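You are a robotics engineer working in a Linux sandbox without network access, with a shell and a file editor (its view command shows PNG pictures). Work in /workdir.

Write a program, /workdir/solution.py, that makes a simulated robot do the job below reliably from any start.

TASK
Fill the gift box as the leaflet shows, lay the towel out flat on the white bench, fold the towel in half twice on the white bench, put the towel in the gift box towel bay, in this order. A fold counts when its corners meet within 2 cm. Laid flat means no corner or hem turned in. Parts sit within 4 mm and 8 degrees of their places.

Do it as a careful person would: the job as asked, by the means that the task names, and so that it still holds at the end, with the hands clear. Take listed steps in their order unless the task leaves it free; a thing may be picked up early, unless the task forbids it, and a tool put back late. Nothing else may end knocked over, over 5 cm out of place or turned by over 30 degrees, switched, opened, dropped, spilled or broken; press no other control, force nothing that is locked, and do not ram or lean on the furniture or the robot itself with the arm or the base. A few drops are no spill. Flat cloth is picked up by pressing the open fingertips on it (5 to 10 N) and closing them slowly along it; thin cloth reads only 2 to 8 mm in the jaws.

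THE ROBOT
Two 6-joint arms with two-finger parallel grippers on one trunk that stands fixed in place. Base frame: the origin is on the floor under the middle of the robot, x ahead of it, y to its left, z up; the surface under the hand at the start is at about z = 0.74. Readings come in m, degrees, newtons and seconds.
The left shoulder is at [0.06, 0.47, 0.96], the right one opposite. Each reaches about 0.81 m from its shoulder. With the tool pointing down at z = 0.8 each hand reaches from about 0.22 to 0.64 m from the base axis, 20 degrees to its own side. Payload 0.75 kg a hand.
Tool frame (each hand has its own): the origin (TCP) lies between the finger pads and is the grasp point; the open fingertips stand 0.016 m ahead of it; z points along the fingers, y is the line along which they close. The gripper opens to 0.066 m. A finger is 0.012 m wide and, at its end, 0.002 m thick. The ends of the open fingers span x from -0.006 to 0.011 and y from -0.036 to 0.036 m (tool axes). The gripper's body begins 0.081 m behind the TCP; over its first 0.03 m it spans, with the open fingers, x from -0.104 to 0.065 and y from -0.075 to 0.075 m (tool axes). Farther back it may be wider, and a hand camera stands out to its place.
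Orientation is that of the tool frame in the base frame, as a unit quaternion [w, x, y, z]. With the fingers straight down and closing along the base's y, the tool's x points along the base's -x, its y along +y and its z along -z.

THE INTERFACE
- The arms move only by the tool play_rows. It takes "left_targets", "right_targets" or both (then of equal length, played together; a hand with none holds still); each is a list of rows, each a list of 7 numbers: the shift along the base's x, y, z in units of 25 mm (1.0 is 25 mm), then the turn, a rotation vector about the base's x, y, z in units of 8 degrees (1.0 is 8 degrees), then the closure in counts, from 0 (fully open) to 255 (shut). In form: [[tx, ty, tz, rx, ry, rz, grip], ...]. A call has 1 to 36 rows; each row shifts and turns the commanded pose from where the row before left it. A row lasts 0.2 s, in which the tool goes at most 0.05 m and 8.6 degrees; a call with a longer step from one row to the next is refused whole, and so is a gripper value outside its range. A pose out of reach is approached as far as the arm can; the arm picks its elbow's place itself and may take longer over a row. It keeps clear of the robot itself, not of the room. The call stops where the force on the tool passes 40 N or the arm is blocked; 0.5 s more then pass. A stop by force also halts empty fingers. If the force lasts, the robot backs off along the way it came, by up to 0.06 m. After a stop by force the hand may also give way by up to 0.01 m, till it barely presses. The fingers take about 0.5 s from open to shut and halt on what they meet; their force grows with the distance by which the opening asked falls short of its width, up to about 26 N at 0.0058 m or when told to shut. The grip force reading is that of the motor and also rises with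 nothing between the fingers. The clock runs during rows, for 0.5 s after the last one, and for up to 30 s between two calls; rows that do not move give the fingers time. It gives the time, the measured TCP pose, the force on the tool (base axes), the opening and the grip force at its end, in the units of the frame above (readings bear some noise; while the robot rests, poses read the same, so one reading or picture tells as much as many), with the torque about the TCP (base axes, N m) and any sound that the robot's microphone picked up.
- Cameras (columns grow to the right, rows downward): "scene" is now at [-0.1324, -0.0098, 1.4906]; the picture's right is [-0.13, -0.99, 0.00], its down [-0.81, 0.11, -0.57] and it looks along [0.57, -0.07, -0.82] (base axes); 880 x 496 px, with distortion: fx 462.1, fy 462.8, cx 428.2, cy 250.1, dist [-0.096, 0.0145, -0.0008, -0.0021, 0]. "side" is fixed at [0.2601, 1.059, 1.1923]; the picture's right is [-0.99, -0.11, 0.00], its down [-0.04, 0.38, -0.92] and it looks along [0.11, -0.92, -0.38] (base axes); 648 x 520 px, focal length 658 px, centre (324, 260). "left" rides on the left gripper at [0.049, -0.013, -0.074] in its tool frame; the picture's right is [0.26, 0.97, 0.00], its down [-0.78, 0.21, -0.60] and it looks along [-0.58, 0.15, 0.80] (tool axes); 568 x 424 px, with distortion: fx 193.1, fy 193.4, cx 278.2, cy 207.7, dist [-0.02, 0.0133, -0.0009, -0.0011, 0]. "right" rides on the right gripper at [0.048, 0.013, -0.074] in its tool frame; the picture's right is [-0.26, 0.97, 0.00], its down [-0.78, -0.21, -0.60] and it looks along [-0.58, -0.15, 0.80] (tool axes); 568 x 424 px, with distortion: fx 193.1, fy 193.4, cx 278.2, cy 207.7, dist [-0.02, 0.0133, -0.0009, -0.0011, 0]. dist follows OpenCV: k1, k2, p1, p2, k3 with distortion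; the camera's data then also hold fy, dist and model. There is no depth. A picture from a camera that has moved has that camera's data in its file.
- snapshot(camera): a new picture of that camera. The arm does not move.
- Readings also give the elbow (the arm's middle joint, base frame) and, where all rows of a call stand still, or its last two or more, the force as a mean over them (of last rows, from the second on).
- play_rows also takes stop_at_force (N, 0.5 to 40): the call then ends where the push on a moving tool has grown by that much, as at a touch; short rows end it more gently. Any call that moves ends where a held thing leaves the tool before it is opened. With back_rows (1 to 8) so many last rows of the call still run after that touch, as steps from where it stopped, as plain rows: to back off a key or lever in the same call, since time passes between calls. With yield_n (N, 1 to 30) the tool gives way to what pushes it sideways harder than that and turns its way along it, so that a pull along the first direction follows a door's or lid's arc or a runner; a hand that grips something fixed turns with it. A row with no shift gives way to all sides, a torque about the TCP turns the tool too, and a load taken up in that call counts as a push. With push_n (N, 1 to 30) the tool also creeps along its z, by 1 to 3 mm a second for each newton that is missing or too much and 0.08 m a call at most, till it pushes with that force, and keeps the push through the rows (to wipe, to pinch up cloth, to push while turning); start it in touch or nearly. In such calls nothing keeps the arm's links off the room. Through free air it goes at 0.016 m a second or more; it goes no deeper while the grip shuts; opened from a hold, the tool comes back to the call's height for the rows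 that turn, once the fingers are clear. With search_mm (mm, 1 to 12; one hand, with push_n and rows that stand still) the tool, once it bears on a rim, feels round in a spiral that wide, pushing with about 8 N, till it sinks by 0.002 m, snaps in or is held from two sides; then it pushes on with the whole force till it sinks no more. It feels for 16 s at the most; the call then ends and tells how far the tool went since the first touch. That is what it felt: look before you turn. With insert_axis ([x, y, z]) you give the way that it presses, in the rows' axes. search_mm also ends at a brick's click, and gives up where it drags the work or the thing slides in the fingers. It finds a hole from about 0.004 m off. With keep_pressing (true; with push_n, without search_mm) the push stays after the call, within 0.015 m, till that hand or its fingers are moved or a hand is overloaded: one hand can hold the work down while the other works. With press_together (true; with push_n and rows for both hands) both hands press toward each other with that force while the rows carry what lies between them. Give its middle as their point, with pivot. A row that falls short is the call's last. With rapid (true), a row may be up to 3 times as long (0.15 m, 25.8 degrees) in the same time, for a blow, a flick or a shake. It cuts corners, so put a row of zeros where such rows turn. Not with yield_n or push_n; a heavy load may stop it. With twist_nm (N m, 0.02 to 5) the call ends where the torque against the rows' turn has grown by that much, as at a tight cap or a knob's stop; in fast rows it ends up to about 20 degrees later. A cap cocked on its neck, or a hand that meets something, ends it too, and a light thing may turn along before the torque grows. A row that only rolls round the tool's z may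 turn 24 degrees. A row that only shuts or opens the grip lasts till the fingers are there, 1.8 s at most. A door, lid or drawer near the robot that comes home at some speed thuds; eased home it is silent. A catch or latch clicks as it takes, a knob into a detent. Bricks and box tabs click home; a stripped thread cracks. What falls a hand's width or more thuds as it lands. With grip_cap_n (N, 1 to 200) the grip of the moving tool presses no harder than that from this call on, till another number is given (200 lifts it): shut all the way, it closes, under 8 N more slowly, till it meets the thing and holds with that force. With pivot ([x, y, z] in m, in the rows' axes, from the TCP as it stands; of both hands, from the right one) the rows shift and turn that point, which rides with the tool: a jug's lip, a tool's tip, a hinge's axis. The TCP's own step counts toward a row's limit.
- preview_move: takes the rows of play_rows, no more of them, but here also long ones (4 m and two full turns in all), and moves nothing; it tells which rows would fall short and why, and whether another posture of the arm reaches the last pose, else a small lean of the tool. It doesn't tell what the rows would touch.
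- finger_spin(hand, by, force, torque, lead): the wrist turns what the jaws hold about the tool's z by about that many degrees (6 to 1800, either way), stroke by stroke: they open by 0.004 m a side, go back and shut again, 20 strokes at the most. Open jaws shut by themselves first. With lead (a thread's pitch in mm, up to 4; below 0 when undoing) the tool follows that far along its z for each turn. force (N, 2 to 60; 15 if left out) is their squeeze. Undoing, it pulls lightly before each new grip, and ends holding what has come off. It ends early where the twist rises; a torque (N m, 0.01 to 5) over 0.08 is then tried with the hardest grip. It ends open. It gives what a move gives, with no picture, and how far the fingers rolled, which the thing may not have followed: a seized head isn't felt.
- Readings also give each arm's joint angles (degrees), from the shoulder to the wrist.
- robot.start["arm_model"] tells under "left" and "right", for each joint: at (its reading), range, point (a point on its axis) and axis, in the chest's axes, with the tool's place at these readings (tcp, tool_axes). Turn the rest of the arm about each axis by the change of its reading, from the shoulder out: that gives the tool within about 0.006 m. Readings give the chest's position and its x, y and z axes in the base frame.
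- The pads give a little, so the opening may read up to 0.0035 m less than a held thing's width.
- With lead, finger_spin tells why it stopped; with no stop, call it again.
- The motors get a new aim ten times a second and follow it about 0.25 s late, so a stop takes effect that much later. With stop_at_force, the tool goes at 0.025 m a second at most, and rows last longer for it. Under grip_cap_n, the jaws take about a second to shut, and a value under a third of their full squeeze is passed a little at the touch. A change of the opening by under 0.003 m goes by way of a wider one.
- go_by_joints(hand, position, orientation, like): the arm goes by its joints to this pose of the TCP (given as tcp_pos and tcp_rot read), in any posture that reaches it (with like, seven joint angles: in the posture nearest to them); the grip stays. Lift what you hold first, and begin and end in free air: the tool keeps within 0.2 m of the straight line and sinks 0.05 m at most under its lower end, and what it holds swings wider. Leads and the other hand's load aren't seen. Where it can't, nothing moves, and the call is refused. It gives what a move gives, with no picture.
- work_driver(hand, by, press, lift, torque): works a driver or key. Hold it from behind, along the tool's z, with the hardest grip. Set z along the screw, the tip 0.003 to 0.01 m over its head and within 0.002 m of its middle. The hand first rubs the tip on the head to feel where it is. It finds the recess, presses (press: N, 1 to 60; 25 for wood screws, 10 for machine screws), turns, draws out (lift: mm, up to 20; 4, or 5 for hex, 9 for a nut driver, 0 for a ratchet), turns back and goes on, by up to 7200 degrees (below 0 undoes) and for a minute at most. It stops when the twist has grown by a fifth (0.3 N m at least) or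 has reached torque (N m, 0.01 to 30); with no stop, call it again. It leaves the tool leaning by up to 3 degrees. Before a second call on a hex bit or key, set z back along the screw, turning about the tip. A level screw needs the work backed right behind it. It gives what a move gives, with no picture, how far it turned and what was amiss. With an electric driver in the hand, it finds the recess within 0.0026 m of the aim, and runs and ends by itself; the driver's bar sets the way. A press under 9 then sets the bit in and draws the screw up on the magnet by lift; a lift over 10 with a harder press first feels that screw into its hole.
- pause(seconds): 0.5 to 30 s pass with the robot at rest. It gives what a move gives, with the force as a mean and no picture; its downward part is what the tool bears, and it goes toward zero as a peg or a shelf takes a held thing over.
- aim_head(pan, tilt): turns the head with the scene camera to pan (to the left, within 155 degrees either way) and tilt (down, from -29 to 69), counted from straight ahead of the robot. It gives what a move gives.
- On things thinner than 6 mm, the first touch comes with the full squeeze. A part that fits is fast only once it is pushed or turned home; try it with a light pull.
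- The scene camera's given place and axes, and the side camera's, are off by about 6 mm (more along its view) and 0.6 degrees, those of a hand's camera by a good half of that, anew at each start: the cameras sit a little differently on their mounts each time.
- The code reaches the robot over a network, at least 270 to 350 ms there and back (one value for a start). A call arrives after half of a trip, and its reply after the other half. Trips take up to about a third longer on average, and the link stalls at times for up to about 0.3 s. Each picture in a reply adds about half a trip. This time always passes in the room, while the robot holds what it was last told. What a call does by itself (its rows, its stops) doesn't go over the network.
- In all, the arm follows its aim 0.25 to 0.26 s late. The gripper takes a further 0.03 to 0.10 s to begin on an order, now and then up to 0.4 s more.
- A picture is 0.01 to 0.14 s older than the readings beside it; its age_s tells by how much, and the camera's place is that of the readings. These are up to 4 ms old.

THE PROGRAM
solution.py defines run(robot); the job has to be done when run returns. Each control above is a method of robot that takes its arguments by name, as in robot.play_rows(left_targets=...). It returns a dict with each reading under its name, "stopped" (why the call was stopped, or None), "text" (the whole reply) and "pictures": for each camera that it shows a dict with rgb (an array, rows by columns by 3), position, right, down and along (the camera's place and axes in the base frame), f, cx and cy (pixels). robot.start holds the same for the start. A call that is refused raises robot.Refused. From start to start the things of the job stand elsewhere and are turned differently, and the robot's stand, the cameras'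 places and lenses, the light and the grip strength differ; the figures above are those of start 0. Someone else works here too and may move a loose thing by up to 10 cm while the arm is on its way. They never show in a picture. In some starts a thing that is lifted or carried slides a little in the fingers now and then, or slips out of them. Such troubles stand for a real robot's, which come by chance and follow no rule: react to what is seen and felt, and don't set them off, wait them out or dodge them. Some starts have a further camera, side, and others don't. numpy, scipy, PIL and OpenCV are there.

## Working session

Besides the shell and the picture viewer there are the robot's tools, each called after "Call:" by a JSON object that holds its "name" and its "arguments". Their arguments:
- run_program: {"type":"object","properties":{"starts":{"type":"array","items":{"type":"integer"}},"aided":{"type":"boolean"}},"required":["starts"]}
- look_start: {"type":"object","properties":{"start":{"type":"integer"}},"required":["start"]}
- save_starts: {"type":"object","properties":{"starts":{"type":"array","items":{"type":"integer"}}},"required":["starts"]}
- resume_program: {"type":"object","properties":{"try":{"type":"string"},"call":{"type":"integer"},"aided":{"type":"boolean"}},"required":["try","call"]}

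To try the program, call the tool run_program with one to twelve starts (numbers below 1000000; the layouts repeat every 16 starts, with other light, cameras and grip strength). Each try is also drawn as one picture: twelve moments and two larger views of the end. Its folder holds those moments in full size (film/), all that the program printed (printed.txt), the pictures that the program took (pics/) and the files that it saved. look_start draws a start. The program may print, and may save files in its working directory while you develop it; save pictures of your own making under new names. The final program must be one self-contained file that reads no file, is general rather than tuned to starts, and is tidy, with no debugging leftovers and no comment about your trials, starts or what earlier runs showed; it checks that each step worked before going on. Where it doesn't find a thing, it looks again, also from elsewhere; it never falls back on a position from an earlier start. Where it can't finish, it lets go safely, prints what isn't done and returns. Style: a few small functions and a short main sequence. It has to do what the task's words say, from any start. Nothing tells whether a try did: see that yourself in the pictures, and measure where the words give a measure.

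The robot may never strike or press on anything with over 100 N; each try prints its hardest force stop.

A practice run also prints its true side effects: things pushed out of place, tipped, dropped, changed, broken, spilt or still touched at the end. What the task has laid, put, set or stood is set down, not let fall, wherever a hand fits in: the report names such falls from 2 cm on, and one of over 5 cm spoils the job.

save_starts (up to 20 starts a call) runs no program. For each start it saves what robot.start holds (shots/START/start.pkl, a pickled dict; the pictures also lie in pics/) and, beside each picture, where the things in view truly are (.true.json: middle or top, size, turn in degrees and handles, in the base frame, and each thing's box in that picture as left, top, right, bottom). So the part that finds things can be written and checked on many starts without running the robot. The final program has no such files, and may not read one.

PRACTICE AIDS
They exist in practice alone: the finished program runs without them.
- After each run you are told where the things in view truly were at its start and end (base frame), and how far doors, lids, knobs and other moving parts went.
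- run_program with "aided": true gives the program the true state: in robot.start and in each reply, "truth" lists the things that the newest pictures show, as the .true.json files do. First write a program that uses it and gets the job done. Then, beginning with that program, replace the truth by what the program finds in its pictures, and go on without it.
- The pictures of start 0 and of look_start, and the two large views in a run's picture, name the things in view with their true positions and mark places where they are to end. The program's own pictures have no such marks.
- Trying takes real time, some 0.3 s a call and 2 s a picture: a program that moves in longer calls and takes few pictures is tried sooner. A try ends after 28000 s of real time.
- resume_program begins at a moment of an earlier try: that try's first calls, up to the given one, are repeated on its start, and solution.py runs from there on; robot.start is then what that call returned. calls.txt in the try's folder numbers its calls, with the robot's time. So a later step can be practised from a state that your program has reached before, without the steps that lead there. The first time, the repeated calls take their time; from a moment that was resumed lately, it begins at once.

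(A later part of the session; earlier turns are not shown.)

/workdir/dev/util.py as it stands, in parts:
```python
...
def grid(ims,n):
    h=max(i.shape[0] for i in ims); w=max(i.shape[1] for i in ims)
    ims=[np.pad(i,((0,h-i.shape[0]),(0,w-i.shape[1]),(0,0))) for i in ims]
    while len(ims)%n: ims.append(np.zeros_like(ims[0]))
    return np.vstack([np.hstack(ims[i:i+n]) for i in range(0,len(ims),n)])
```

```bash
cd /workdir; cat src/55_pack* dev/harness.py dev/e_all.py dev/cloth0.py
```

```text
# ---------------------------------------------------------------- filling the box

ASIDES = 0.002 * np.array([(0, 0), (0, 0), (1, 0), (-1, 0), (0, 1), (0, -1), (2, 0), (-2, 0)])  # ahead, sideways


def see_box(view, bench, hulls):
    """The box as this view shows it."""
    hidden, guess = view.covered_by(*bench.hulls(), *hulls), level_frame(bench.box.origin, bench.box.heading)
    box, share, edges = fit_box(view, guess, (0.004, 0.004, 0.003, 0.7, 0.7, 1.5), (8, 6, 4, 3, 2), hidden)
    print("  box", (box.origin - bench.box.origin) * 1000, turn_between(bench.box.axes, box.axes), round(share, 2), len(edges[0]))  # DEBUG
    if share < 0.5 or len(edges[0]) < 14:
        raise Trouble("the gift box is not where it was seen")
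    return box


def line_up(robot, bench, like, aside):
    """Brings the held part's foot just over its pocket by the hand's camera; returns its frame in tool axes."""
    hold, arm, bias = bench.hold, bench.hold.arm, np.zeros(3)
    for look in range(7):
        view = robot.look(arm.hand)
        follow_slide(view, hold)
        seen = refit_held(view, hold)
        bench.box = see_box(view, bench, [part_hull(hold.kind, arm.pose.carry(seen), 0.002)])
        goal = shifted(bench.pocket(hold.kind), aside @ [np.cross(like[:, 1], UP), like[:, 1]])
        off = goal.local(arm.pose.place(seen.origin))
        print("  off", off * 1000)  # DEBUG
        if length(off[:2]) < 0.0012 + 0.0002 * look and POCKET_DEPTH < off[2] < POCKET_DEPTH + 0.009:
            break
        for _ in range(3):
            robot.move({arm: [tool_for(seen, goal.moved(np.r_[bias + (POCKET_DEPTH + height) * UP, 0, 0, 0]), like)
                              for height in (0.016, 0.005)]}, speed=0.04)
            off = goal.local(arm.pose.place(seen.origin)) * [1, 1, 0]
            print("    came", off * 1000)  # DEBUG
            if length(off) < 0.001:
                break
            bias = np.clip(bias - 0.6 * off, -0.003, 0.003)
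    return seen


def lower_part(robot, arm, pocket, held):
    """Lowers the part in small steps, pressing on nothing; tells whether it got to the pocket's floor."""
    start = arm.pose
    first = pocket.local(start.place(held.origin))[2]
    for height in np.r_[POCKET_DEPTH + np.arange(0.001, -0.007, -0.0015), np.arange(0.009, -0.003, -0.0035)]:
        robot.move({arm: [shifted(start, (height - first) * pocket.axes[:, 2])]}, speed=0.02)
        reached = pocket.local(arm.pose.place(held.origin))
        print("  step", round(height * 1000, 1), reached * 1000, arm.force)  # DEBUG
        if reached[2] > height + 0.0028:
            break
    return reached[2] < 0.006


def insert_part(robot, bench, like):
    """Puts the held part in its pocket; where it meets the rim, lifts it and tries again a little aside."""
    arm, kind = bench.hold.arm, bench.hold.kind
    for aside in ASIDES:
        seen = line_up(robot, bench, like, aside)
        if lower_part(robot, arm, bench.pocket(kind), seen):
            return bench.hold.check()
        below = bench.pocket(kind).local(arm.pose.place(seen.origin))[2]
        robot.move({arm: [shifted(arm.pose, (POCKET_DEPTH + 0.014 - below) * UP)]}, speed=0.04)
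    raise Trouble(f"the {kind.name} does not go into its pocket")


def in_pocket(view, bench, kind):
    """Whether this view shows the part down in its pocket."""
    pocket = bench.pocket(kind)
    nearer = [hull for hull in bench.hulls(kind) if length(hull.mean(0) - view.eye) < length(pocket.origin - view.eye)]
    hidden = fingers_before(view, kind) | view.covered_by(*nearer)
    down, up = (search_part(view, kind, shifted(pocket, z * UP), 0.003, 0.001, hidden)[1] for z in (0, POCKET_DEPTH))
    print("  packed", kind.name, round(down, 2), round(up, 2), part_truth(kind))  # DEBUG
    return down > max(up, 0.45)


def views_of(robot, place):
    """Two close views of a place, from either side, by the nearer hand."""
    arm, views = robot.right if place[1] < 0.03 else robot.left, []
    robot.park(robot.other(arm))
    for turn in (-40, 40):
        poses = [Frame(at(place, BENCH + 0.02) - 0.15 * axes[:, 2], axes)
                 for lean in range(20, 46, 5) for axes in [tool(arm.azimuth(place) + turn * (1 - lean / 70), lean)]]
        poses.append(Frame(at(place, BENCH + 0.17), tool(arm.azimuth(place) + turn)))
        pose = next((pose for pose in poses if arm.reaches(pose, 2) and arm.bend(pose) > 12), None)
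        if pose:
            robot.travel(arm, pose, OVER_PARTS + 0.02, settle=1, gap=FULL_GAP)
            views.append(robot.look(arm.hand))
    return views


def rested(kind, frame, heights):
    """The frame, set upright if it is nearly so, and lifted out of the bench or the box's floor."""
    middle = frame.place([0, 0, kind.height / 2])
    floor = BENCH + BOX_FLOOR * heights[Plan.area(middle + 0.004 * ring(6))].any()
    if frame.axes[2, 2] > 0.94:
        frame = level_frame(middle, z=BENCH if floor == BENCH else middle[2] - kind.height / 2)
    return shifted(frame, max(floor - part_hull(kind, frame)[:, 2].min(), 0) * UP)


def seek_part(robot, bench, kind):
    """Looks closely for a part that may stand or lie anywhere, and notes it as packed if it is in its pocket."""
    bench.parts.pop(kind, None)
    allowed = bench.area & (Plan.grid()[..., 0] < bench.front + 0.56) & ~(grown(bench.tray_area(), 4) & (kind is CANDLE))
    pocket, heights = bench.pocket(kind), bench.heights()
    for place in (*part_candidates(bench.view, kind, allowed)[:2], bench.lost, pocket.origin):
        views = views_of(robot, place)
        frame = views and (fit_silhouette(views, kind, place) if kind.colour else search_raised(views, kind, place, heights))
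        print("  sought", place[:2], frame and (frame.place([0, 0, kind.height / 2]), frame.axes[:, 2]), robot.controls.truth.get(kind.name))  # DEBUG
        if frame:
            if length(pocket.local(frame.place([0, 0, kind.height / 2]))[:2]) < 0.007 and frame.axes[2, 2] > 0.99:
                bench.box = see_box(views[-1], bench, [part_hull(kind, pocket, 0.002)])
                if in_pocket(views[-1], bench, kind):
                    return bench.packed.add(kind)
            bench.parts[kind] = rested(kind, frame, heights)
            return
    raise Trouble(f"the {kind.name} is not to be seen")


def pack_part(robot, bench, kind):
    """Takes a part to its pocket, by way of a nearer spot if need be. After a failure it is first sought anew."""
    if kind in bench.tried or kind not in bench.parts:
        seek_part(robot, bench, kind)
    bench.tried.add(kind)
    if kind in bench.packed:
        return
    obstacles = Obstacles(bench.heights(kind))
    for relays in itertools.count():
        if carry := plan_packing(robot, bench, kind, bench.parts[kind], obstacles):
            break
        relay = relays < 3 and plan_relay(robot, bench, kind, obstacles)
        if not relay:
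            raise Trouble(f"neither hand has a way to take the {kind.name}")
        print("relay", kind.name, relay.arm.hand, relay.lean, relay.goal.origin)  # DEBUG
        pick_part(robot, bench, kind, relay)
        stand_part(robot, bench, relay.goal, relay.put)
    print(kind.name, f"({carry.lean}, ")  # DEBUG
    pick_part(robot, bench, kind, carry)
    carry_part(robot, bench, carry.goal, carry.put)
    insert_part(robot, bench, carry.put)
    let_go_of_part(robot, bench)
    if not in_pocket(robot.look("right"), bench, kind):
        raise Trouble(f"the {kind.name} does not seem to sit in its pocket")
    bench.packed.add(kind)


import pickle as _pk, time as _tm, traceback as _tb
np.set_printoptions(precision=3, suppress=True, linewidth=170)
CAP = 2350
class Rec:
    """dev proxy: counts calls, logs replies"""
    def __init__(s, r, n=0):
        s.r, s.start, s.n, s.log, s.Refused, s.t0, s.last, s.truth = r, r.start, n, [], r.Refused, _tm.time(), r.start, {}
        s.time = r.start.get('time_s', 0); s.note(r.start)
    def note(s, o):
        for t in o.get('truth') or []: s.truth[t['name']] = t
    def near(s, p):
        c = np.array(s.truth.get('towel', {}).get('own_corners', []))
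        if not len(c) or p is None: return ''
        k = int(np.argmin(np.linalg.norm(c - p, axis=1))); return f'corner {k} off {((p - c[k]) * 1000).round()} (z {c[:, 2]})'
    def __getattr__(s, name):
        def f(**a):
            if _tm.time() - s.t0 > CAP: raise TimeoutError('cap')
            o = getattr(s.r, name)(**a); s.n += 1; s.note(o)
            if 'time_s' in o: s.last = o; s.time = o['time_s']
            if o.get('stopped'): print('   [call', s.n, 'stopped:', o['stopped'][:90], ']')
            s.log.append((s.n, name, a, {k: ({c: {x: y for x, y in p.items() if x != 'rgb'} for c, p in v.items()} if k == 'pictures' else v) for k, v in o.items()}))
            return o
        return f
_look = Robot.look
_views = []
def _look2(self, camera):
    v = _look(self, camera); c = self.controls
    cv2.imwrite(f'v{c.n:04d}_{camera}.png', v.rgb[:, :, ::-1])
    _views.append(dict(n=c.n, camera=camera, eye=v.eye, axes=v.axes, lens=v.lens, dist=v.dist, given=v.given, joints=v.joints, truth=dict(c.truth),
                       pose={h: (a.pose.origin, a.pose.axes, a.gap) for h, a in self.arms.items()}))
    print(f'   [{c.n} {camera}]')
    return v
Robot.look = _look2
def checkpoint(robot, bench, name, extra=None):
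    fr = lambda f: None if f is None else (f.origin, f.axes)
    st = dict(n=robot.controls.n, head=robot.head_error, arms={h: (a.offsets, a.mount, a.aim, a.closure) for h, a in robot.arms.items()},
              bench={k: (('F', fr(v)) if isinstance(v, Frame) else v) for k, v in vars(bench).items() if k not in ('parts', 'packed', 'view', 'hold', 'tried')},
              parts={k.name: fr(f) for k, f in bench.parts.items()}, packed=[k.name for k in bench.packed], extra=extra)
    _pk.dump(st, open(f'ck_{name}.pkl', 'wb')); print(f'== checkpoint {name} call {robot.controls.n} t={robot.controls.time} real={_tm.time()-robot.controls.t0:.0f}')
def restore(controls, st):
    robot, bench = Robot(Rec(controls, st['n'])), Bench(); K = {k.name: k for k in LEAFLET}
    robot.head_error = st['head']
    for h, v in st['arms'].items(): a = robot.arms[h]; a.offsets, a.mount, a.aim, a.closure = v; a.aim = None if a.aim is None or np.abs(a.aim).max() < 3 else a.aim
    for k, v in st['bench'].items(): setattr(bench, k, Frame(*v[1]) if isinstance(v, tuple) and v and isinstance(v[0], str) and v[0] == 'F' else v)
    if isinstance(bench.tray, np.ndarray): bench.tray = None
    bench.parts = {K[n]: Frame(*f) for n, f in st['parts'].items()}; bench.packed = {K[n] for n in st['packed']}
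    return robot, bench
def run(controls):
    if STATE:
        import base64, zlib
        st = _pk.loads(zlib.decompress(base64.b64decode(STATE))); robot, bench = restore(controls, st); extra = st['extra']
    else:
        robot, bench, extra = Robot(Rec(controls)), Bench(), None
    try: experiment(robot, bench, extra)
    except Exception: print('\n'.join(l for l in _tb.format_exc().splitlines() if '^^' not in l and '~~' not in l)[-600:])
    _pk.dump(robot.controls.log, open('log.pkl', 'wb')); _pk.dump(_views, open('views.pkl', 'wb'))
    print(f'end t={robot.controls.time} real={_tm.time()-robot.controls.t0:.0f}')
    if QUIET: print('\n' * 1 + ' ' * 3000)
_REC = []
_init = Rec.__init__
def _init2(s, *a): _init(s, *a); _REC[:] = [s]
Rec.__init__ = _init2
def robot_truth():
    t = _REC[0].truth.get('towel', {}); return np.array(t.get('own_corners', [])).round(3).tolist(), t.get('lies_open')
def tw(robot, cam='scene'):
    v = robot.look(cam); t = robot.controls.truth.get('towel', {})
    print('   towel', *robot_truth(), 'gaps', robot.left.gap, robot.right.gap)
    return np.array(t.get('own_corners', []))
def pairs(c):
    return 'pairs ' + str({f'{i}{j}': ((c[i] - c[j]) * 1000).round().tolist() for i in range(len(c)) for j in range(i) if np.linalg.norm(c[i] - c[j]) < 0.1})
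def part_truth(kind):
    T = _REC[0].truth; t, b = T.get(kind.name), T.get('gift box')
    if not t or not b: return ''
    box = level_frame(b['centre'], b['yaw']); return 'truth', ((box.local(np.array(t['centre'])) - at(kind.pocket, BOX_FLOOR + kind.height / 2)) * 1000).round(1), t.get('tilt')
QUIET = True
def experiment(robot, bench, extra):
    if extra is None and not bench.box:
        robot.call("aim_head", **HEAD); fill_box(robot, bench)
    pack_towel(robot, bench, extra or 0)
    insist(return_tray, robot, bench); robot.park()
    print('FINAL', pairs(tw(robot)), [part_truth(k)[1:] for k in LEAFLET])
```

```bash
cd /workdir; cat src/10_geometry* src/62_room* src/65_hang* src/70_spread*
```

```text
# ---------------------------------------------------------------- geometry of the arms

SIDE = {"left": 1.0, "right": -1.0}
UPPER_ARM, UPPER_ARM_BEND, FOREARM, WRIST_TO_TCP = 0.30594, 11.31, 0.3, 0.2
JOINT_RANGE = np.array([[-170, 170], [-95, 67.5], [14, 168], [-160, 160], [-98, 120], [-168, 168]])
FLANGE = np.array([[0, 0, 1.0], [0, 1, 0], [-1, 0, 0]])
UP = np.array([0, 0, 1.0])


def rot(axis, degrees):
    c, s = math.cos(math.radians(degrees)), math.sin(math.radians(degrees))
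    if axis == "x":
        return np.array([[1, 0, 0], [0, c, -s], [0, s, c]])
    if axis == "y":
        return np.array([[c, 0, s], [0, 1, 0], [-s, 0, c]])
    return np.array([[c, -s, 0], [s, c, 0], [0, 0, 1]])


def turned(rotvec_degrees):
    return cv2.Rodrigues(np.radians(np.asarray(rotvec_degrees, float)))[0]


def turn_between(a, b):
    """The rotation vector, in degrees and base axes, that takes orientation a to b."""
    return np.degrees(Rotation.from_matrix(b @ a.T).as_rotvec())


def unit(v):
    return v / np.maximum(np.linalg.norm(v, axis=-1, keepdims=True), 1e-12)


def length(v):
    return float(np.linalg.norm(v))


def bearing(v):
    return math.degrees(math.atan2(v[1], v[0]))


def wrap(degrees, period=360):
    return (degrees + period / 2) % period - period / 2


def at(xy, z):
    return np.array([xy[0], xy[1], z], float)


def tool(heading, lean=0.0, roll=0.0):
    """Fingers down, leaning toward `heading`; with no roll they close level and across it."""
    return rot("z", heading) @ rot("y", -lean) @ np.diag([-1.0, 1, -1]) @ rot("z", roll)


def shoulder(hand):
    return np.array([0.06, 0.47 * SIDE[hand], 0.96])


def forward(hand, q):
    """The tool's position and orientation at the six joint angles q."""
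    mirror = -SIDE[hand]
    waist = rot("z", mirror * q[0])
    elbow = shoulder(hand) + UPPER_ARM * (waist @ rot("y", q[1] + UPPER_ARM_BEND))[:, 2]
    forearm = waist @ rot("y", q[1] + q[2] - 90)
    flange = forearm @ rot("x", mirror * q[3]) @ rot("y", q[4]) @ rot("x", mirror * q[5])
    return elbow + FOREARM * forearm[:, 0] + WRIST_TO_TCP * flange[:, 0], flange @ FLANGE


def inverse(hand, position, orientation):
    """The joint angles for a tool pose; a pose too far away gives the stretched arm."""
    mirror = -SIDE[hand]
    wrist = position - WRIST_TO_TCP * orientation[:, 2] - shoulder(hand)
    span = min(length(wrist), UPPER_ARM + FOREARM - 1e-6)
    at_shoulder = math.acos((UPPER_ARM ** 2 + span ** 2 - FOREARM ** 2) / (2 * UPPER_ARM * span))
    at_elbow = math.acos((UPPER_ARM ** 2 + FOREARM ** 2 - span ** 2) / (2 * UPPER_ARM * FOREARM))
    lift = math.degrees(math.atan2(length(wrist[:2]), wrist[2]) - at_shoulder) - UPPER_ARM_BEND
    elbow = 180 - math.degrees(at_elbow) + UPPER_ARM_BEND
    w = (rot("z", bearing(wrist)) @ rot("y", lift + elbow - 90)).T @ orientation @ FLANGE.T
    twist, roll = bearing((-w[2, 0], w[1, 0])), bearing((w[0, 2], w[0, 1]))
    bend = math.degrees(math.acos(max(-1.0, min(1.0, w[0, 0]))))
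    if abs(twist) > 90:
        twist, bend, roll = wrap(twist + 180), -bend, wrap(roll + 180)
    return np.array([mirror * bearing(wrist), lift, elbow, mirror * twist, bend, mirror * roll])


def joint_margin(hand, position, orientation):
    """Degrees left to the nearest joint limit; below zero, the pose is out of reach."""
    q = inverse(hand, position, orientation)
    return min((q - JOINT_RANGE[:, 0]).min(), (JOINT_RANGE[:, 1] - q).min())


# ---------------------------------------------------------------- making room for the towel

def towel_site(bench):
    """Where the flat towel's near right corner is to lie: in reach of both hands, and well clear of the box."""
    near, grid = max(0.285, bench.front + 0.025), Plan.grid()
    taken = grown(Plan.area(block_hull(bench.box, BOX_HALF, 0)), 16)
    for hull in bench.hulls():
        taken |= grown(Plan.area(hull), 32)
    beside = taken & (grid[..., 0] > near - 0.02) & (grid[..., 0] < near + TOWEL_WIDTH + 0.01)
    return np.array([near, grid[beside][:, 1].max(initial=-0.06), BENCH])


def heap_grips(robot, bench):
    """Arms and poses with which to take hold of an outer part of the towel, off any rim; the best first."""
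    grid, heights = Plan.grid(), bench.heights(towel=False)
    rims = cv2.morphologyEx(heights, cv2.MORPH_GRADIENT, disc(1)) > 0.01
    off_rim, obstacles = np.minimum(depth_in(~rims), 0.03), Obstacles(heights * (heights > TRAY_HEIGHT))
    middle, options = grid[bench.towel].mean(0), []
    for arm, turn in itertools.product(robot.arms.values(), range(-60, 61, 15)):
        heading = arm.azimuth(middle) + turn
        across = np.round(0.025 / Plan.CELL * rot("z", heading)[:2, 1]).astype(int)
        clear, cloth = (np.minimum.reduce([np.roll(plan, side * across, (0, 1)) for side in (-1, 0, 1)])
                        for plan in (off_rim, np.minimum(depth_in(bench.towel), 0.016)))
        worth = (1.5 * cloth + clear + 0.1 * np.linalg.norm(grid - middle, axis=2) - ~bench.towel
                 - 0.3 * np.maximum(np.linalg.norm(grid - shoulder(arm.hand)[:2], axis=2), 0.55))
        for xy, best in itertools.islice(peaks(worth, 16), 4):
            lean = least_lean(arm, [(xy, heading)])
            pose = None if lean is None else fingertips_at(xy, heading, lean, BENCH + 0.008)
            if pose and best > -0.9 and obstacles.room(pose.place(gripper_points(arm.hand, 0.06))):
                options.append((best - abs(turn) / 20000, arm, pose))
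    return [option[1:] for option in sorted(options, key=lambda option: -option[0])]


def take_heap(robot, bench):
    """Grips the towel anywhere and lifts it a little; returns the arm that holds it."""
    missed = []
    for _ in range(5):
        survey(robot, bench)
        grips = heap_grips(robot, bench) if bench.towel.any() else []
        grips = [grip for grip in grips if all(length(grip[1].origin - place) > 0.03 for place in missed)]
        if not grips:
            break
        arm, pose = grips[0]
        robot.travel(arm, shifted(pose, 0.07 * UP), BENCH + 0.15, settle=1, gap=0.06)
        view = robot.look(arm.hand)
        spot = pose.place([PAD_MIDDLE, 0, FINGERTIP]) + 0.012 * ring(12)
        if view.sample(towel_evidence(view), view.project(spot)).sum() < 0:
            continue
        pinch(robot, arm, pose, 0.008)
        robot.move({arm: [reaching(arm, fingertips(arm) + 0.12 * UP, pose.axes)]}, speed=0.1)
        print("  heap", arm.hand, pose.origin, arm.gap)  # DEBUG
        if holds_cloth(arm):
            return arm
        missed.append(pose.origin)
    raise Trouble("the towel could not be taken hold of")


def put_down(robot, bench, arm):
    """Lowers the towel that this hand holds onto the free part of the bench, and lets go."""
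    spot = towel_site(bench) + [0.11, 0.12, 0]
    way = [reaching(arm, at(spot, BENCH + z), tool(arm.azimuth(spot))) for z in (0.36, 0.2, 0.04)]
    robot.swing({arm: way[0]}, BENCH + 0.34, speed=0.14)
    robot.move({arm: way[1:]}, speed=0.14, may_stop=True)
    robot.grip([arm], FULL_GAP)


def tray_grip(tray):
    return fingertips_at(tray.place([0.003 - TRAY_HALF[0], 0, 0]), tray.heading - 90, 0, BENCH + 0.008)


def slide_tray(robot, bench, goal, tolerance):
    """Takes the tray by its near rim and slides it to the goal."""
    arm = robot.left
    for _ in range(3):
        if length(bench.tray.origin - goal.origin) < tolerance and abs(wrap(bench.tray.heading - goal.heading, 180)) < 10:
            return
        grip = tray_grip(bench.tray)
        robot.travel(arm, reaching(arm, at(grip.origin, BENCH + 0.07), grip.axes), BENCH + 0.12, settle=1, gap=0.04)
        seen = find_tray(robot.look(arm.hand))
        print("  tray", seen and (seen.origin - bench.tray.origin, seen.heading - bench.tray.heading))  # DEBUG
        if seen and length(seen.origin - bench.tray.origin) < 0.04:
            robot.move({arm: [shifted(tray_grip(seen), 0.03 * UP), tray_grip(seen)]}, speed=0.06)
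            robot.grip([arm], 0.0, rows=3)
            print("  tray gap", arm.gap)  # DEBUG
            robot.move({arm: [shifted(tray_grip(goal), 0.001 * UP)]}, speed=0.08, turn_rate=15)
            robot.grip([arm], 0.03)
            robot.move({arm: [reaching(arm, fingertips(arm) + 0.05 * UP, arm.pose.axes)]}, speed=0.1)
        survey(robot, bench)
    raise Trouble("the tray could not be slid to its place")


def tray_siding(robot, bench):
    """A place for the tray behind the part of the bench that the towel needs."""
    left_edge = Plan.grid()[bench.area & (np.abs(Plan.grid()[..., 0] - bench.front - 0.4) < 0.05)][:, 1].max()
    y = min(left_edge - 0.125, shoulder("left")[1])
    places = [level_frame((bench.front + depth + TRAY_HALF[0], y)) for depth in np.arange(0.405, 0.3, -0.005)]
    return next((place for place in places if robot.left.reaches(shifted(tray_grip(place), 0.03 * UP), 1.0)), places[-1])


def make_room(robot, bench):
    """Takes the towel off its tray, and slides the tray to the back of the bench."""
    for _ in range(4):
        survey(robot, bench)
        if bench.tray is None:
            return
        if not (bench.towel & grown(bench.tray_area(), 6)).any():
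            bench.tray_home = bench.tray_home or bench.tray
            return slide_tray(robot, bench, tray_siding(robot, bench), 0.04)
        put_down(robot, bench, take_heap(robot, bench))
    raise Trouble("the towel could not be taken off the tray")


# ---------------------------------------------------------------- finding the towel's corners in the air

HANGING_PLACE = np.array([0.39, 0.04, 1.43])
LEAST_DIAGONAL = 0.415  # between two hands that hold opposite corners, once the lower one has eased off


def pointing(arm, position, lean, turn=0.0):
    """The tool at this position, leaning away from its shoulder, or by `turn` to the side of that."""
    return Frame(np.array(position, float), tool(arm.azimuth(np.array(position)) + turn * SIDE[arm.hand], lean))


def steepest(arm, position):
    """The tool at this position, as nearly upright as the arm allows."""
    poses = [pointing(arm, position, lean) for lean in range(0, 121, 5)]
    return next((pose for pose in poses if arm.reaches(pose, 4)), poses[-1])


def outline_gaps(view, points):
    """How far each point lies outside the towel's outline in this view, and whether the view can tell."""
    teal = opened(view.likeness(TOWEL_COLOUR) > 0.4, 1)
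    pixels, away = view.project(points), np.linalg.norm(points - view.eye, axis=1)
    gaps = view.sample(cv2.distanceTransform((~teal).astype(np.uint8), cv2.DIST_L2, 5), pixels) * away / view.lens[0, 0]
    shown = (view.sample(view.robot_mask & ~teal, pixels, 1.0) < 0.5) & ((points - view.eye) @ view.axes[:, 2] > 0.02)
    doubt = 0.02 * np.maximum(away - 0.12, 0)
    return np.maximum(gaps - doubt, 0) * shown, shown


def lowest_tip(views, grip):
    """The lowest point of the towel that hangs from `grip`, carved out of its outlines; None if there is none."""
    low, high = grip - [0.15, 0.15, 0.58], grip + [0.15, 0.15, -0.08]
    for step in (0.006, 0.0015):
        points = np.stack(np.meshgrid(*(np.arange(a, b, step) for a, b in zip(low, high))), -1).reshape(-1, 3)
        gaps, shown = zip(*(outline_gaps(view, points) for view in views))
        cost = points[:, 2] + 3 * np.linalg.norm(gaps, axis=0)
        cost[(np.sum(shown, 0) < max(len(views) - 1, 2)) | (np.max(gaps, 0) > 0.01)] = np.inf
        if np.isinf(cost.min()):
            return None
        tip = points[cost < cost.min() + step].mean(0) if step < 0.002 else points[np.argmin(cost)]
        low, high = tip - 0.018, tip + 0.018
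    return tip


def rough_tip(view, grip):
    """The towel's lowest point in the scene camera's view, taken to hang plumb; None if nothing hangs there."""
    plumb = grip - np.arange(0.05, 0.6, 0.005)[:, None] * UP
    rows = plumb[:, None] + np.arange(-0.12, 0.12, 0.003)[:, None] * [0, 1, 0]
    covered = (view.sample(view.likeness(TOWEL_COLOUR), view.project(rows)) > 0.5).sum(1) > 1
    return plumb[covered][-1] if covered.sum() > 5 else None


def tip_width(view, tip):
    """How many millimetres wide the towel shows in this view a little above its tip."""
    line = tip + 0.025 * UP + np.arange(-0.05, 0.05, 0.001)[:, None] * unit(np.cross(tip - view.eye, UP))
    return view.sample(view.likeness(TOWEL_COLOUR), view.project(line)).sum()


def look_at_tip(robot, arm, grip):
    """Looks at the hanging towel's lowest tip from two sides; returns it, the views and the side nearer to edge on."""
    views = [robot.look("scene")]
    tip = rough_tip(views[0], grip)
    if tip is None:
        raise Trouble("the towel slipped out of the fingers")
    for turn in (-28, 25):
        way = rot("z", arm.azimuth(grip) + turn * SIDE[arm.hand])[:, 0]
        robot.swing({arm: pointing(arm, at(grip - 0.16 * way, max(tip[2] + 0.02, BENCH + 0.18)), 72)}, gap=FULL_GAP)
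        views.append(robot.look(arm.hand))
        found = lowest_tip(views, grip)
        tip = tip if found is None else found
        print("  tip", found, robot.controls.near(tip))  # DEBUG
    print("  widths", [tip_width(view, tip) for view in views[1:]])  # DEBUG
    return tip, views, -1 if tip_width(views[1], tip) < tip_width(views[2], tip) else 1


def take_lowest_tip(robot, arm, grip, misses):
    """Has the arm grip the lowest tip of the towel that hangs from `grip`; tells whether it did.

    After each miss it comes from another side and grips higher. The wrist turns aside only while the tool is level."""
    def behind(back, turn):
        pose = pointing(arm, tip + (0.014 + 0.004 * misses) * UP, 92, turn)
        return shifted(pose, -back * pose.axes[:, 2])

    tip, views, side = look_at_tip(robot, arm, grip)
    turns = [turn for turn in side * (1, -1, 0)[misses % 3] * np.array([30, 15, 0])
             if arm.reaches(behind(0.12, turn), 3) and arm.reaches(behind(-0.02, turn), 3)]
    if not turns:
        raise Trouble(f"the towel's lowest corner hangs out of the {arm.hand} arm's reach")
    for way in ((0.12, 0), (0.09, turns[0])), ((0.035, turns[0]),):
        robot.move({arm: [behind(*step) for step in way]}, speed=0.1)
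        views.append(robot.look(arm.hand))
        found = lowest_tip(views, grip)
        tip = tip if found is None else found
        print("  tip", found, robot.controls.near(tip))  # DEBUG
    robot.move({arm: [behind(-0.011 if misses else -0.006, turns[0])]}, speed=0.05)
    robot.grip([arm], 0.0, rows=4)
    print("  took", arm.gap, round(length(grip - arm.pose.origin), 3), turns[0], arm.joints, robot.other(arm).gap)  # DEBUG
    if holds_cloth(arm):
        robot.move({arm: [pointing(arm, arm.pose.origin + 0.015 * UP, 92)]})
        return holds_cloth(arm)
    robot.grip([arm], FULL_GAP)
    robot.move({arm: [behind(0.08, turns[0]), behind(0.12, 0)]}, speed=0.1)
    return False


def hand_over(robot, giver, taker):
    """Lets the towel go with one hand, and hangs it up with the other."""
    level = max(taker.pose.origin[2], 1.14)
    robot.move({taker: [pointing(taker, (0.39, 0.04 + 0.04 * SIDE[taker.hand], level), 60)],
                giver: [pointing(giver, (0.39, 0.04 + 0.06 * SIDE[giver.hand], level), 60)]}, speed=0.14)
    robot.grip([giver], FULL_GAP)
    away = pointing(giver, (0.33, 0.04 + 0.22 * SIDE[giver.hand], level + 0.03), 40)
    robot.move({giver: [away, away], taker: [taker.pose, steepest(taker, HANGING_PLACE)]}, speed=0.14, settle=4)


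def take_diagonal(robot, holder):
    """Goes from any grip on the towel to one by two opposite corners: the lowest tip is always a corner."""
    robot.move({holder: [steepest(holder, at(HANGING_PLACE, z)) for z in (1.1, HANGING_PLACE[2])]}, speed=0.14, settle=4)
    for handovers in range(5):
        taker = robot.other(holder)
        if not any(take_lowest_tip(robot, taker, holder.pose.origin, misses) for misses in range(5)):
            break
        if handovers and length(holder.pose.origin - taker.pose.origin) > LEAST_DIAGONAL:
            return
        hand_over(robot, holder, taker)
        holder = taker
    raise Trouble("two opposite corners of the towel could not be found")


# ---------------------------------------------------------------- laying the towel out

TIP_INSET = 0.008  # a corner that is held by its tip is held this far in, along either hem


def lay_diagonal(robot, site):
    """Stretches the towel between its two held corners and trails it down, the other two toward the robot."""
    diagonal = math.hypot(TOWEL_LENGTH, TOWEL_WIDTH)
    middle = site[1] + diagonal / 2 - 0.015
    robot.move({arm: [pointing(arm, (0.36, 0.08 + 0.14 * SIDE[arm.hand], 1.16), 50)] for arm in robot.arms.values()},
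               speed=0.14)
    for steps in ((0.0, 0.3),), ((-0.02, 0.225), (0.175, 0.045), (0.195, 0.012)):
        robot.move({arm: [reaching(arm, np.array([site[0] + x, middle + (diagonal / 2 - 0.007) * SIDE[arm.hand], BENCH + z]),
                                   tool(-58 * SIDE[arm.hand], 20)) for x, z in steps] for arm in robot.arms.values()},
                   speed=0.13, settle=2)
        check_hold(robot.arms.values())


def hem_line(view, ear):
    """How plainly the long hem of this ear runs on over the other layer, as a dark line."""
    shade = np.log(np.maximum(view.colours[..., 1], 0.02))
    along, across = np.arange(0.17, 0.29, 0.002), np.arange(-0.05, 0.05, 0.001)
    points = ear.place(np.stack(np.meshgrid(along, across, [0.002], indexing="ij"), -1)[:, :, 0])
    strip, cloth = view.sample(shade, view.project(points)), view.sample(towel_evidence(view), view.project(points))
    groove = np.minimum(np.roll(strip, 5, 1), np.roll(strip, -5, 1)) - strip
    groove = np.clip(groove, -0.1, 0.1) * (np.minimum(np.roll(cloth, 9, 1), np.roll(cloth, -9, 1)) > 0.5)
    rows = np.arange(len(along))
    return max(groove[rows, np.linspace(first, first + drift, len(rows)).round().astype(int)].mean()
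               for first in range(28, 73) for drift in range(-22, 23))


def upper_ear(robot):
    """Of the two free corners of the diagonally laid towel, the one of the upper layer, with the arm on its side."""
    view, ears = robot.look("scene"), []
    cloth = blobs(opened(Plan.of(view, towel_evidence(view), BENCH + LAYER) > 0, 2))
    places = Plan.places(pixels_of(cloth[0])) if cloth else np.zeros((0, 2))
    for arm, other in itertools.permutations(robot.arms.values()):
        own, opposite = fingertips(arm)[:2], fingertips(other)[:2]
        side = places[(places[:, 1] - (own[1] + opposite[1]) / 2) * SIDE[arm.hand] > 0.04]
        if len(side):
            tip = side[np.argmin(side[:, 0])]
            ear, fill = fit_corner(view, corner_frame(tip, opposite - tip, own - tip), 0.025)
            ears.append((hem_line(view, ear), fill, arm, ear))
            print("  ear", arm.hand, ear.origin, round(ear.heading), round(float(fill), 2), round(float(ears[-1][0]), 3), robot.controls.near(ear.origin))  # DEBUG
    whole = [ear for ear in ears if ear[1] > 0.7]
    if whole and (max(ear[0] for ear in whole) > 0.02 or len(whole) == 1 and max(ear[0] for ear in ears) < 0.02):
        return max(whole, key=lambda ear: ear[0])[2:]
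    return None


def lay_by_hem(robot, site, insets):
    """Lifts the towel by the long hem that both hands hold, and trails it down toward the robot."""
    def way(arm, steps):
        y = site[1] + TOWEL_LENGTH / 2 + (TOWEL_LENGTH / 2 + 0.003 - insets[arm]) * SIDE[arm.hand]
        axes = tool((-50 if insets[arm] == TIP_INSET else -75) * SIDE[arm.hand], 12)
        return [reaching(arm, np.array([site[0] + x, y, BENCH + z]), axes) for x, z in steps]

    for steps in ((0.15, 0.32), (0.33, 0.32)), ((0.315, 0.265), (0.235, 0.225), (0.16, 0.16), (0.04, 0.045), (0.018, 0.014)):
        robot.move({arm: way(arm, steps) for arm in insets}, speed=0.13, settle=3)
        check_hold(insets)
    let_go(robot, dict.fromkeys(insets, np.array([-1.0, 0, 0])), 0.04)


def spread_towel(robot, bench, _):
    make_room(robot, bench)
    site = towel_site(bench)
    checkpoint(robot, bench, "room")  # DEBUG
    take_diagonal(robot, take_heap(robot, bench))
    checkpoint(robot, bench, "diag")  # DEBUG
    for _ in range(3):
        lay_diagonal(robot, site)
        checkpoint(robot, bench, "crown")  # DEBUG
        if found := upper_ear(robot):
            break
    else:
        raise Trouble("the towel's upper corner is not to be seen")
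    arm, ear = found
    let_go(robot, {arm: np.array([0, SIDE[arm.hand], 0])}, 0.04)
    take_hems(robot, {arm: ear}, INSET, 1)
    lay_by_hem(robot, site, {other: INSET if other is arm else TIP_INSET for other in robot.arms.values()})
```

```bash
cd /workdir; cat dev/mock.py; cat dev/sm.sh; cat dev/jl.py; cat dev/m.py; cat dev/ed.py; sed -n 1,60p src/20_view.py; nproc; ls runs | tail -20
```

```text
from lib import *
import built
built.robot_truth=lambda:''; built.part_truth=lambda k:''; built.tw=lambda *a:np.zeros((0,3)); built.pairs=lambda c:''; built.checkpoint=lambda *a:None
class Mock:
    class Refused(Exception): pass
    def __init__(s):
        s.p={h:[PARKED[h].origin.copy(),PARKED[h].axes.copy(),0.066] for h in SIDE}; s.held=0.003; s.start=s.reply(); s.n=0; s.rows=0
    def near(s,p): return ''
    def reply(s):
        o={'stopped':None}
        for h,(p,r,g) in s.p.items():
            q=inverse(h,p,r); a=Arm.__new__(Arm); a.hand=h; q=q+a.softness(q)[0]; p,r=forward(h,q)
            x,y,z,w=Rotation.from_matrix(r).as_quat()
            o.update({h+'_tcp_pos':p,h+'_tcp_rot':[w,x,y,z],h+'_joint angles':np.insert(q,2,0),h+'_finger_gap':g,h+'_force':[0,0,10]})
        return o
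    def play_rows(s,**a):
        s.n+=1
        for h in SIDE:
            for t in a.get(h+'_targets',[]):
                assert length(np.array(t[:3]))<=2 and length(np.array(t[3:6]))*8<=8.6 and 0<=t[6]<=255,(h,t); s.rows+=1
                s.p[h]=[s.p[h][0]+np.array(t[:3])*0.025,turned(np.array(t[3:6])*8)@s.p[h][1],max(s.held,0.066*(1-t[6]/255))]
            assert len(a.get(h+'_targets',[]))<=36
        return s.reply()
#!/bin/bash
# sm.sh prefix : short summary
for d in /workdir/runs/$1*; do echo "== $(basename $d)"; grep -h "^[a-zA-Z].*: \|^STEP\|checkpoint \(cal\|p7\|done\)\|^pairs\|stopped\|^FINAL\|^end\|Error\|FAR" $d/printed.txt | grep -v "^  " | sed 's/== checkpoint //' | cut -c1-${2:-150} | head -${3:-40}; done
import sys,pickle,glob,numpy as np
run=sorted(glob.glob(f'/workdir/runs/{sys.argv[1]}*'))[-1]; a,b=int(sys.argv[2]),int(sys.argv[3])
for n,name,args,o in pickle.load(open(run+'/log.pkl','rb')):
    if a<=n<=b and 'time_s' in o:
        for h in ('left','right'):
            if h+'_targets' in args: print(n,h[0],len(args[h+'_targets']),'P' if 'push_n' in args else ' ',o[h+'_tcp_pos'],[round(v) for v in np.delete(o[h+'_joint angles'],2)],[round(v) for v in o[h+'_force']],o[h+'_finger_gap'],' '.join(l[l.find('row'):][:110] for l in o['text'].split('\n') if 'out of reach' in l and l.startswith(h)), (o['stopped'] or '')[:60])
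"""m.py run cols scale n1 n2[:x0,y0,x1,y1] ... -> v/a.png"""
import sys,glob,cv2,numpy as np,os
from util import grid
run=sorted(glob.glob(f'/workdir/runs/{sys.argv[1]}*'))[-1]; cols=int(sys.argv[2]); sc=float(sys.argv[3]); ims=[]
if os.path.exists('/workdir/v/a.png'): os.remove('/workdir/v/a.png')
names=sys.argv[4:] or [os.path.basename(f)[1:5] for f in sorted(glob.glob(run+'/v0*.png'))]
for a in names:
    n,*c=a.split(':'); im=cv2.imread(glob.glob(f'{run}/v{int(n):04d}_*.png')[0])
    if c: x0,y0,x1,y1=map(int,c[0].split(',')); im=im[y0:y1,x0:x1]
    im=cv2.resize(im,None,fx=sc,fy=sc,interpolation=cv2.INTER_AREA if sc<1 else cv2.INTER_CUBIC)
    im=np.clip(255*(im/255.)**0.8,0,255).astype(np.uint8); cv2.putText(im,str(int(n)),(3,14),0,0.5,(0,255,255),1); ims.append(im)
cv2.imwrite('/workdir/v/a.png',grid(ims,cols))
def sub(path, old, new):
    s=open(path).read(); assert s.count(old)==1,(path,old,s.count(old)); open(path,'w').write(s.replace(old,new))
def cut(path, a, b, new):
    s=open(path).read(); i=s.index(a); j=s.index(b,i) if b else len(s); open(path,'w').write(s[:i]+new+s[j:])
# ---------------------------------------------------------------- pictures

class View:
    """A picture with its camera; `axes` holds the picture's right, down and viewing direction as columns."""

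    def __init__(self, picture):
        self.rgb = np.asarray(picture["rgb"])
        self.eye = np.array(picture["position"], float)
        self.axes = np.array([picture["right"], picture["down"], picture["along"]], float).T
        self.given = (self.eye, self.axes)
        self.lens = np.array([[picture["f"], 0, picture["cx"]],
                              [0, picture.get("fy", picture["f"]), picture["cy"]], [0, 0, 1.0]])
        self.dist = np.array(picture.get("dist", np.zeros(5)), float)

    def project(self, points):
        c = (np.asarray(points, float) - self.eye) @ self.axes
        depth = np.maximum(c[..., 2], 1e-3)
        x, y = c[..., 0] / depth, c[..., 1] / depth
        k1, k2, p1, p2, _ = self.dist
        r2 = np.minimum(x * x + y * y, 4.0)
        gain = 1 + k1 * r2 + k2 * r2 * r2
        u = x * gain + 2 * p1 * x * y + p2 * (r2 + 2 * x * x)
        v = y * gain + p1 * (r2 + 2 * y * y) + 2 * p2 * x * y
        return np.stack([self.lens[0, 0] * u + self.lens[0, 2], self.lens[1, 1] * v + self.lens[1, 2]], -1)

    def rays(self, pixels):
        flat = cv2.undistortPoints(np.asarray(pixels, float).reshape(-1, 1, 2), self.lens, self.dist)[:, 0]
        return unit(np.c_[flat, np.ones(len(flat))] @ self.axes.T).reshape(np.shape(pixels)[:-1] + (3,))

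    def on_level(self, pixels, z):
        rays = self.rays(pixels)
        return self.eye + rays * ((z - self.eye[2]) / np.minimum(rays[..., 2:], -1e-3))

    def sample(self, image, pixels, outside=0.0):
        """The image's values at these pixels, interpolated."""
        flat = np.clip(np.asarray(pixels, np.float32).reshape(-1, 2), -9, 9999)
        grid = np.pad(flat, ((0, -len(flat) % 1024), (0, 0))).reshape(-1, 1024, 2)
        values = cv2.remap(image.astype(np.float32, copy=False), grid, None, cv2.INTER_LINEAR,
                           borderValue=(outside,) * 4)
        return values.reshape((-1,) + image.shape[2:])[:len(flat)].reshape(np.shape(pixels)[:-1] + image.shape[2:])

    def covered_by(self, *bodies):
        """The mask of what the convex hulls of these point sets hide."""
        mask = np.zeros(self.rgb.shape[:2], np.uint8)
        for points in bodies:
            ahead = points[(points - self.eye) @ self.axes[:, 2] > 0.01]
            if len(ahead) > 2:
                hull = cv2.convexHull(np.clip(self.project(ahead), -3000, 3000).round().astype(np.int32))
                cv2.fillConvexPoly(mask, hull, 1)
        return mask > 0

    def colours(self):
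        """The smoothed picture, balanced so that the lit bench is 1 in each channel."""
        smooth = cv2.GaussianBlur(self.rgb.astype(np.float32), (0, 0), 0.7)
        pixels = smooth[::3, ::3].reshape(-1, 3)
        plain = pixels[pixels.min(1) > 0.68 * pixels.max(1)]
        level = plain.min(1)
        white = np.median(plain[level >= np.percentile(level, 80)], axis=0) if len(plain) else smooth.max((0, 1))
        return smooth / np.maximum(white, 1).astype(np.float32)
2
041_start26
041_start28
042_start13
042_start14
042_start15
042_start19
042_start21
042_start26
043_start13
043_start14
043_start15
043_start19
043_start22
043_start26
044_start16
044_start17
044_start18
044_start20
044_start23
044_start25
```

```bash
cd /workdir/dev; for r in 17 18 25; do echo == $r; grep -n -A22 "STEP stow_towel" ../runs/044_start$r/printed.txt | head -26 | cut -c1-260; done
```

```text
== 17
383:STEP stow_towel
384-   [406 right]
385-  corner right [-3. -2.  0.] 0.86 corner 0 off [13. -2. -7.] (z [0.755 0.76  0.743 0.749])
386-  touch [(np.float64(0.1), np.float64(14.8))]
387-  FAR [0.021] 410
388-  scoop [('right', 0.0064)]
389-  FAR [0.026] 413
390-   [415 right]
391-  corner right [-1.  8.  0.] 0.8 corner 0 off [16.  1. -7.] (z [0.755 0.76  0.743 0.749])
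392-  touch [(np.float64(0.0), np.float64(12.2))]
393-  FAR [0.02] 419
394-  scoop [('right', 0.004)]
395-  FAR [0.024] 422
396-  FAR [0.017] 423
397-   [424 right]
398-  corner right [ 0. 10.  0.] 0.88 corner 0 off [16.  3. -7.] (z [0.755 0.76  0.743 0.749])
399-  touch [(np.float64(0.1), np.float64(13.7))]
400-  FAR [0.019] 428
401-  scoop [('right', 0.0076)]
402-  FAR [0.026] 429
403-   [431 scene]
404-   towel [[0.367, -0.251, 1.095], [0.356, -0.248, 1.093], [0.344, -0.228, 0.902], [0.368, -0.257, 1.086]] 0.1 gaps 0.0316 0.0072
405-   [433 right]
== 18
346:STEP stow_towel
347-   [377 right]
348-  corner right [-3. -1.  0.] 0.92 corner 1 off [ 6. -3. -1.] (z [0.743 0.749 0.755 0.769])
349-  touch [(np.float64(3.1), np.float64(13.6))]
350-  FAR [0.021] 381
351-  scoop [('right', 0.0076)]
352-  FAR [0.029] 382
353-  FAR [0.013] 383
354-   [384 scene]
355-   towel [[0.368, -0.237, 0.899], [0.38, -0.265, 1.092], [0.374, -0.26, 1.103], [0.36, -0.267, 1.102]] 0.1 gaps 0.0316 0.007
356-   [386 right]
357-   towel [[0.392, -0.231, 0.763], [0.558, -0.291, 0.757], [0.552, -0.287, 0.77], [0.541, -0.292, 0.773]] 0.25 gaps 0.0316 0.0076
358-pairs {'21': [-6.0, 4.0, 13.0], '31': [-17.0, -1.0, 16.0], '32': [-11.0, -5.0, 3.0]}
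359-   [389 right]
360-   towel [[0.391, -0.232, 0.763], [0.565, -0.298, 0.748], [0.569, -0.29, 0.753], [0.552, -0.288, 0.768]] 0.26 gaps 0.0316 0.0244
361-pairs {'21': [4.0, 8.0, 5.0], '31': [-13.0, 10.0, 20.0], '32': [-17.0, 2.0, 15.0]}
362-   [391 scene]
363-== checkpoint done4_391 call 391 t=741.3 real=1233
364-  corners [[0.341, -0.257], [0.572, -0.288], [0.546, -0.407], [0.33, -0.379]] [0.84, 0.87, 1.0, 0.99] 60 [18. -3.  2. -3.] 0
365-  truth ([[0.391, -0.232, 0.763], [0.565, -0.298, 0.748], [0.569, -0.29, 0.753], [0.552, -0.288, 0.768]], 0.26)
366-STEP spread_towel
367-   [392 scene]
368-== checkpoint room call 392 t=741.3 real=1236
== 25
424:STEP stow_towel
425-   [475 right]
426-  corner right [5. 0. 0.] 0.68 corner 2 off [15. 10. -6.] (z [0.743 0.748 0.754 0.765])
427-  touch [(np.float64(1.5), np.float64(7.6))]
428-  touch [(np.float64(1.5), np.float64(10.5))]
429-  FAR [0.02] 480
430-  scoop [('right', 0.0079)]
431-  FAR [0.024] 481
432-  FAR [0.028] 482
433-   [483 scene]
434-   towel [[0.451, -0.134, 1.092], [0.456, -0.125, 1.102], [0.452, -0.115, 1.108], [0.438, -0.116, 1.115]] 0.09 gaps 0.0316 0.0076
435-   [485 right]
436-   towel [[0.605, -0.237, 0.747], [0.605, -0.214, 0.759], [0.603, -0.206, 0.766], [0.59, -0.208, 0.773]] 0.25 gaps 0.0316 0.0078
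437-pairs {'10': [0.0, 23.0, 12.0], '20': [-2.0, 31.0, 19.0], '21': [-2.0, 8.0, 7.0], '30': [-15.0, 29.0, 26.0], '31': [-15.0, 6.0, 14.0], '32': [-13.0, -2.0, 7.0]}
438-  FAR [0.036] 487
439-   [488 right]
440-   towel [[0.596, -0.247, 0.748], [0.602, -0.228, 0.766], [0.602, -0.222, 0.771], [0.595, -0.22, 0.78]] 0.25 gaps 0.0316 0.024
441-pairs {'10': [6.0, 19.0, 18.0], '20': [6.0, 25.0, 23.0], '21': [0.0, 6.0, 5.0], '30': [-1.0, 27.0, 32.0], '31': [-7.0, 8.0, 14.0], '32': [-7.0, 2.0, 9.0]}
442-   [490 scene]
443-== checkpoint done4_490 call 490 t=993.3 real=1615
444-  corners [[0.424, -0.114], [0.623, -0.206], [0.59, -0.338], [0.379, -0.235]] [1.0, 0.84, 0.79, 1.0] 1 [ 4. 10. 19.  5.] 0
445-  truth ([[0.601, -0.242, 0.747], [0.615, -0.241, 0.748], [0.615, -0.238, 0.753], [0.608, -0.218, 0.766]], 0.26)
446-STEP spread_towel
```

```bash
cd /workdir/dev; python3 - <<'E'
import cv2,glob,numpy as np
from util import grid
def g(r,n,c=None,s=1):
    im=cv2.imread(glob.glob(f'/workdir/runs/044_start{r}/v{n:04d}_*.png')[0])
    if c: im=im[c[1]:c[3],c[0]:c[2]]
    im=cv2.resize(im,(500,373),interpolation=cv2.INTER_CUBIC); im=np.clip(255*(im/255.)**0.7,0,255).astype(np.uint8); cv2.putText(im,f'{r}:{n}',(3,14),0,0.5,(0,255,255),1); return im
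ims=[g(18,377),g(18,384,(350,60,820,411)),g(18,389),g(25,475),g(25,483,(330,60,800,411)),g(25,488)]
cv2.imwrite('/workdir/v/a.png',grid(ims,3))
E
```

```text
(no output)
```

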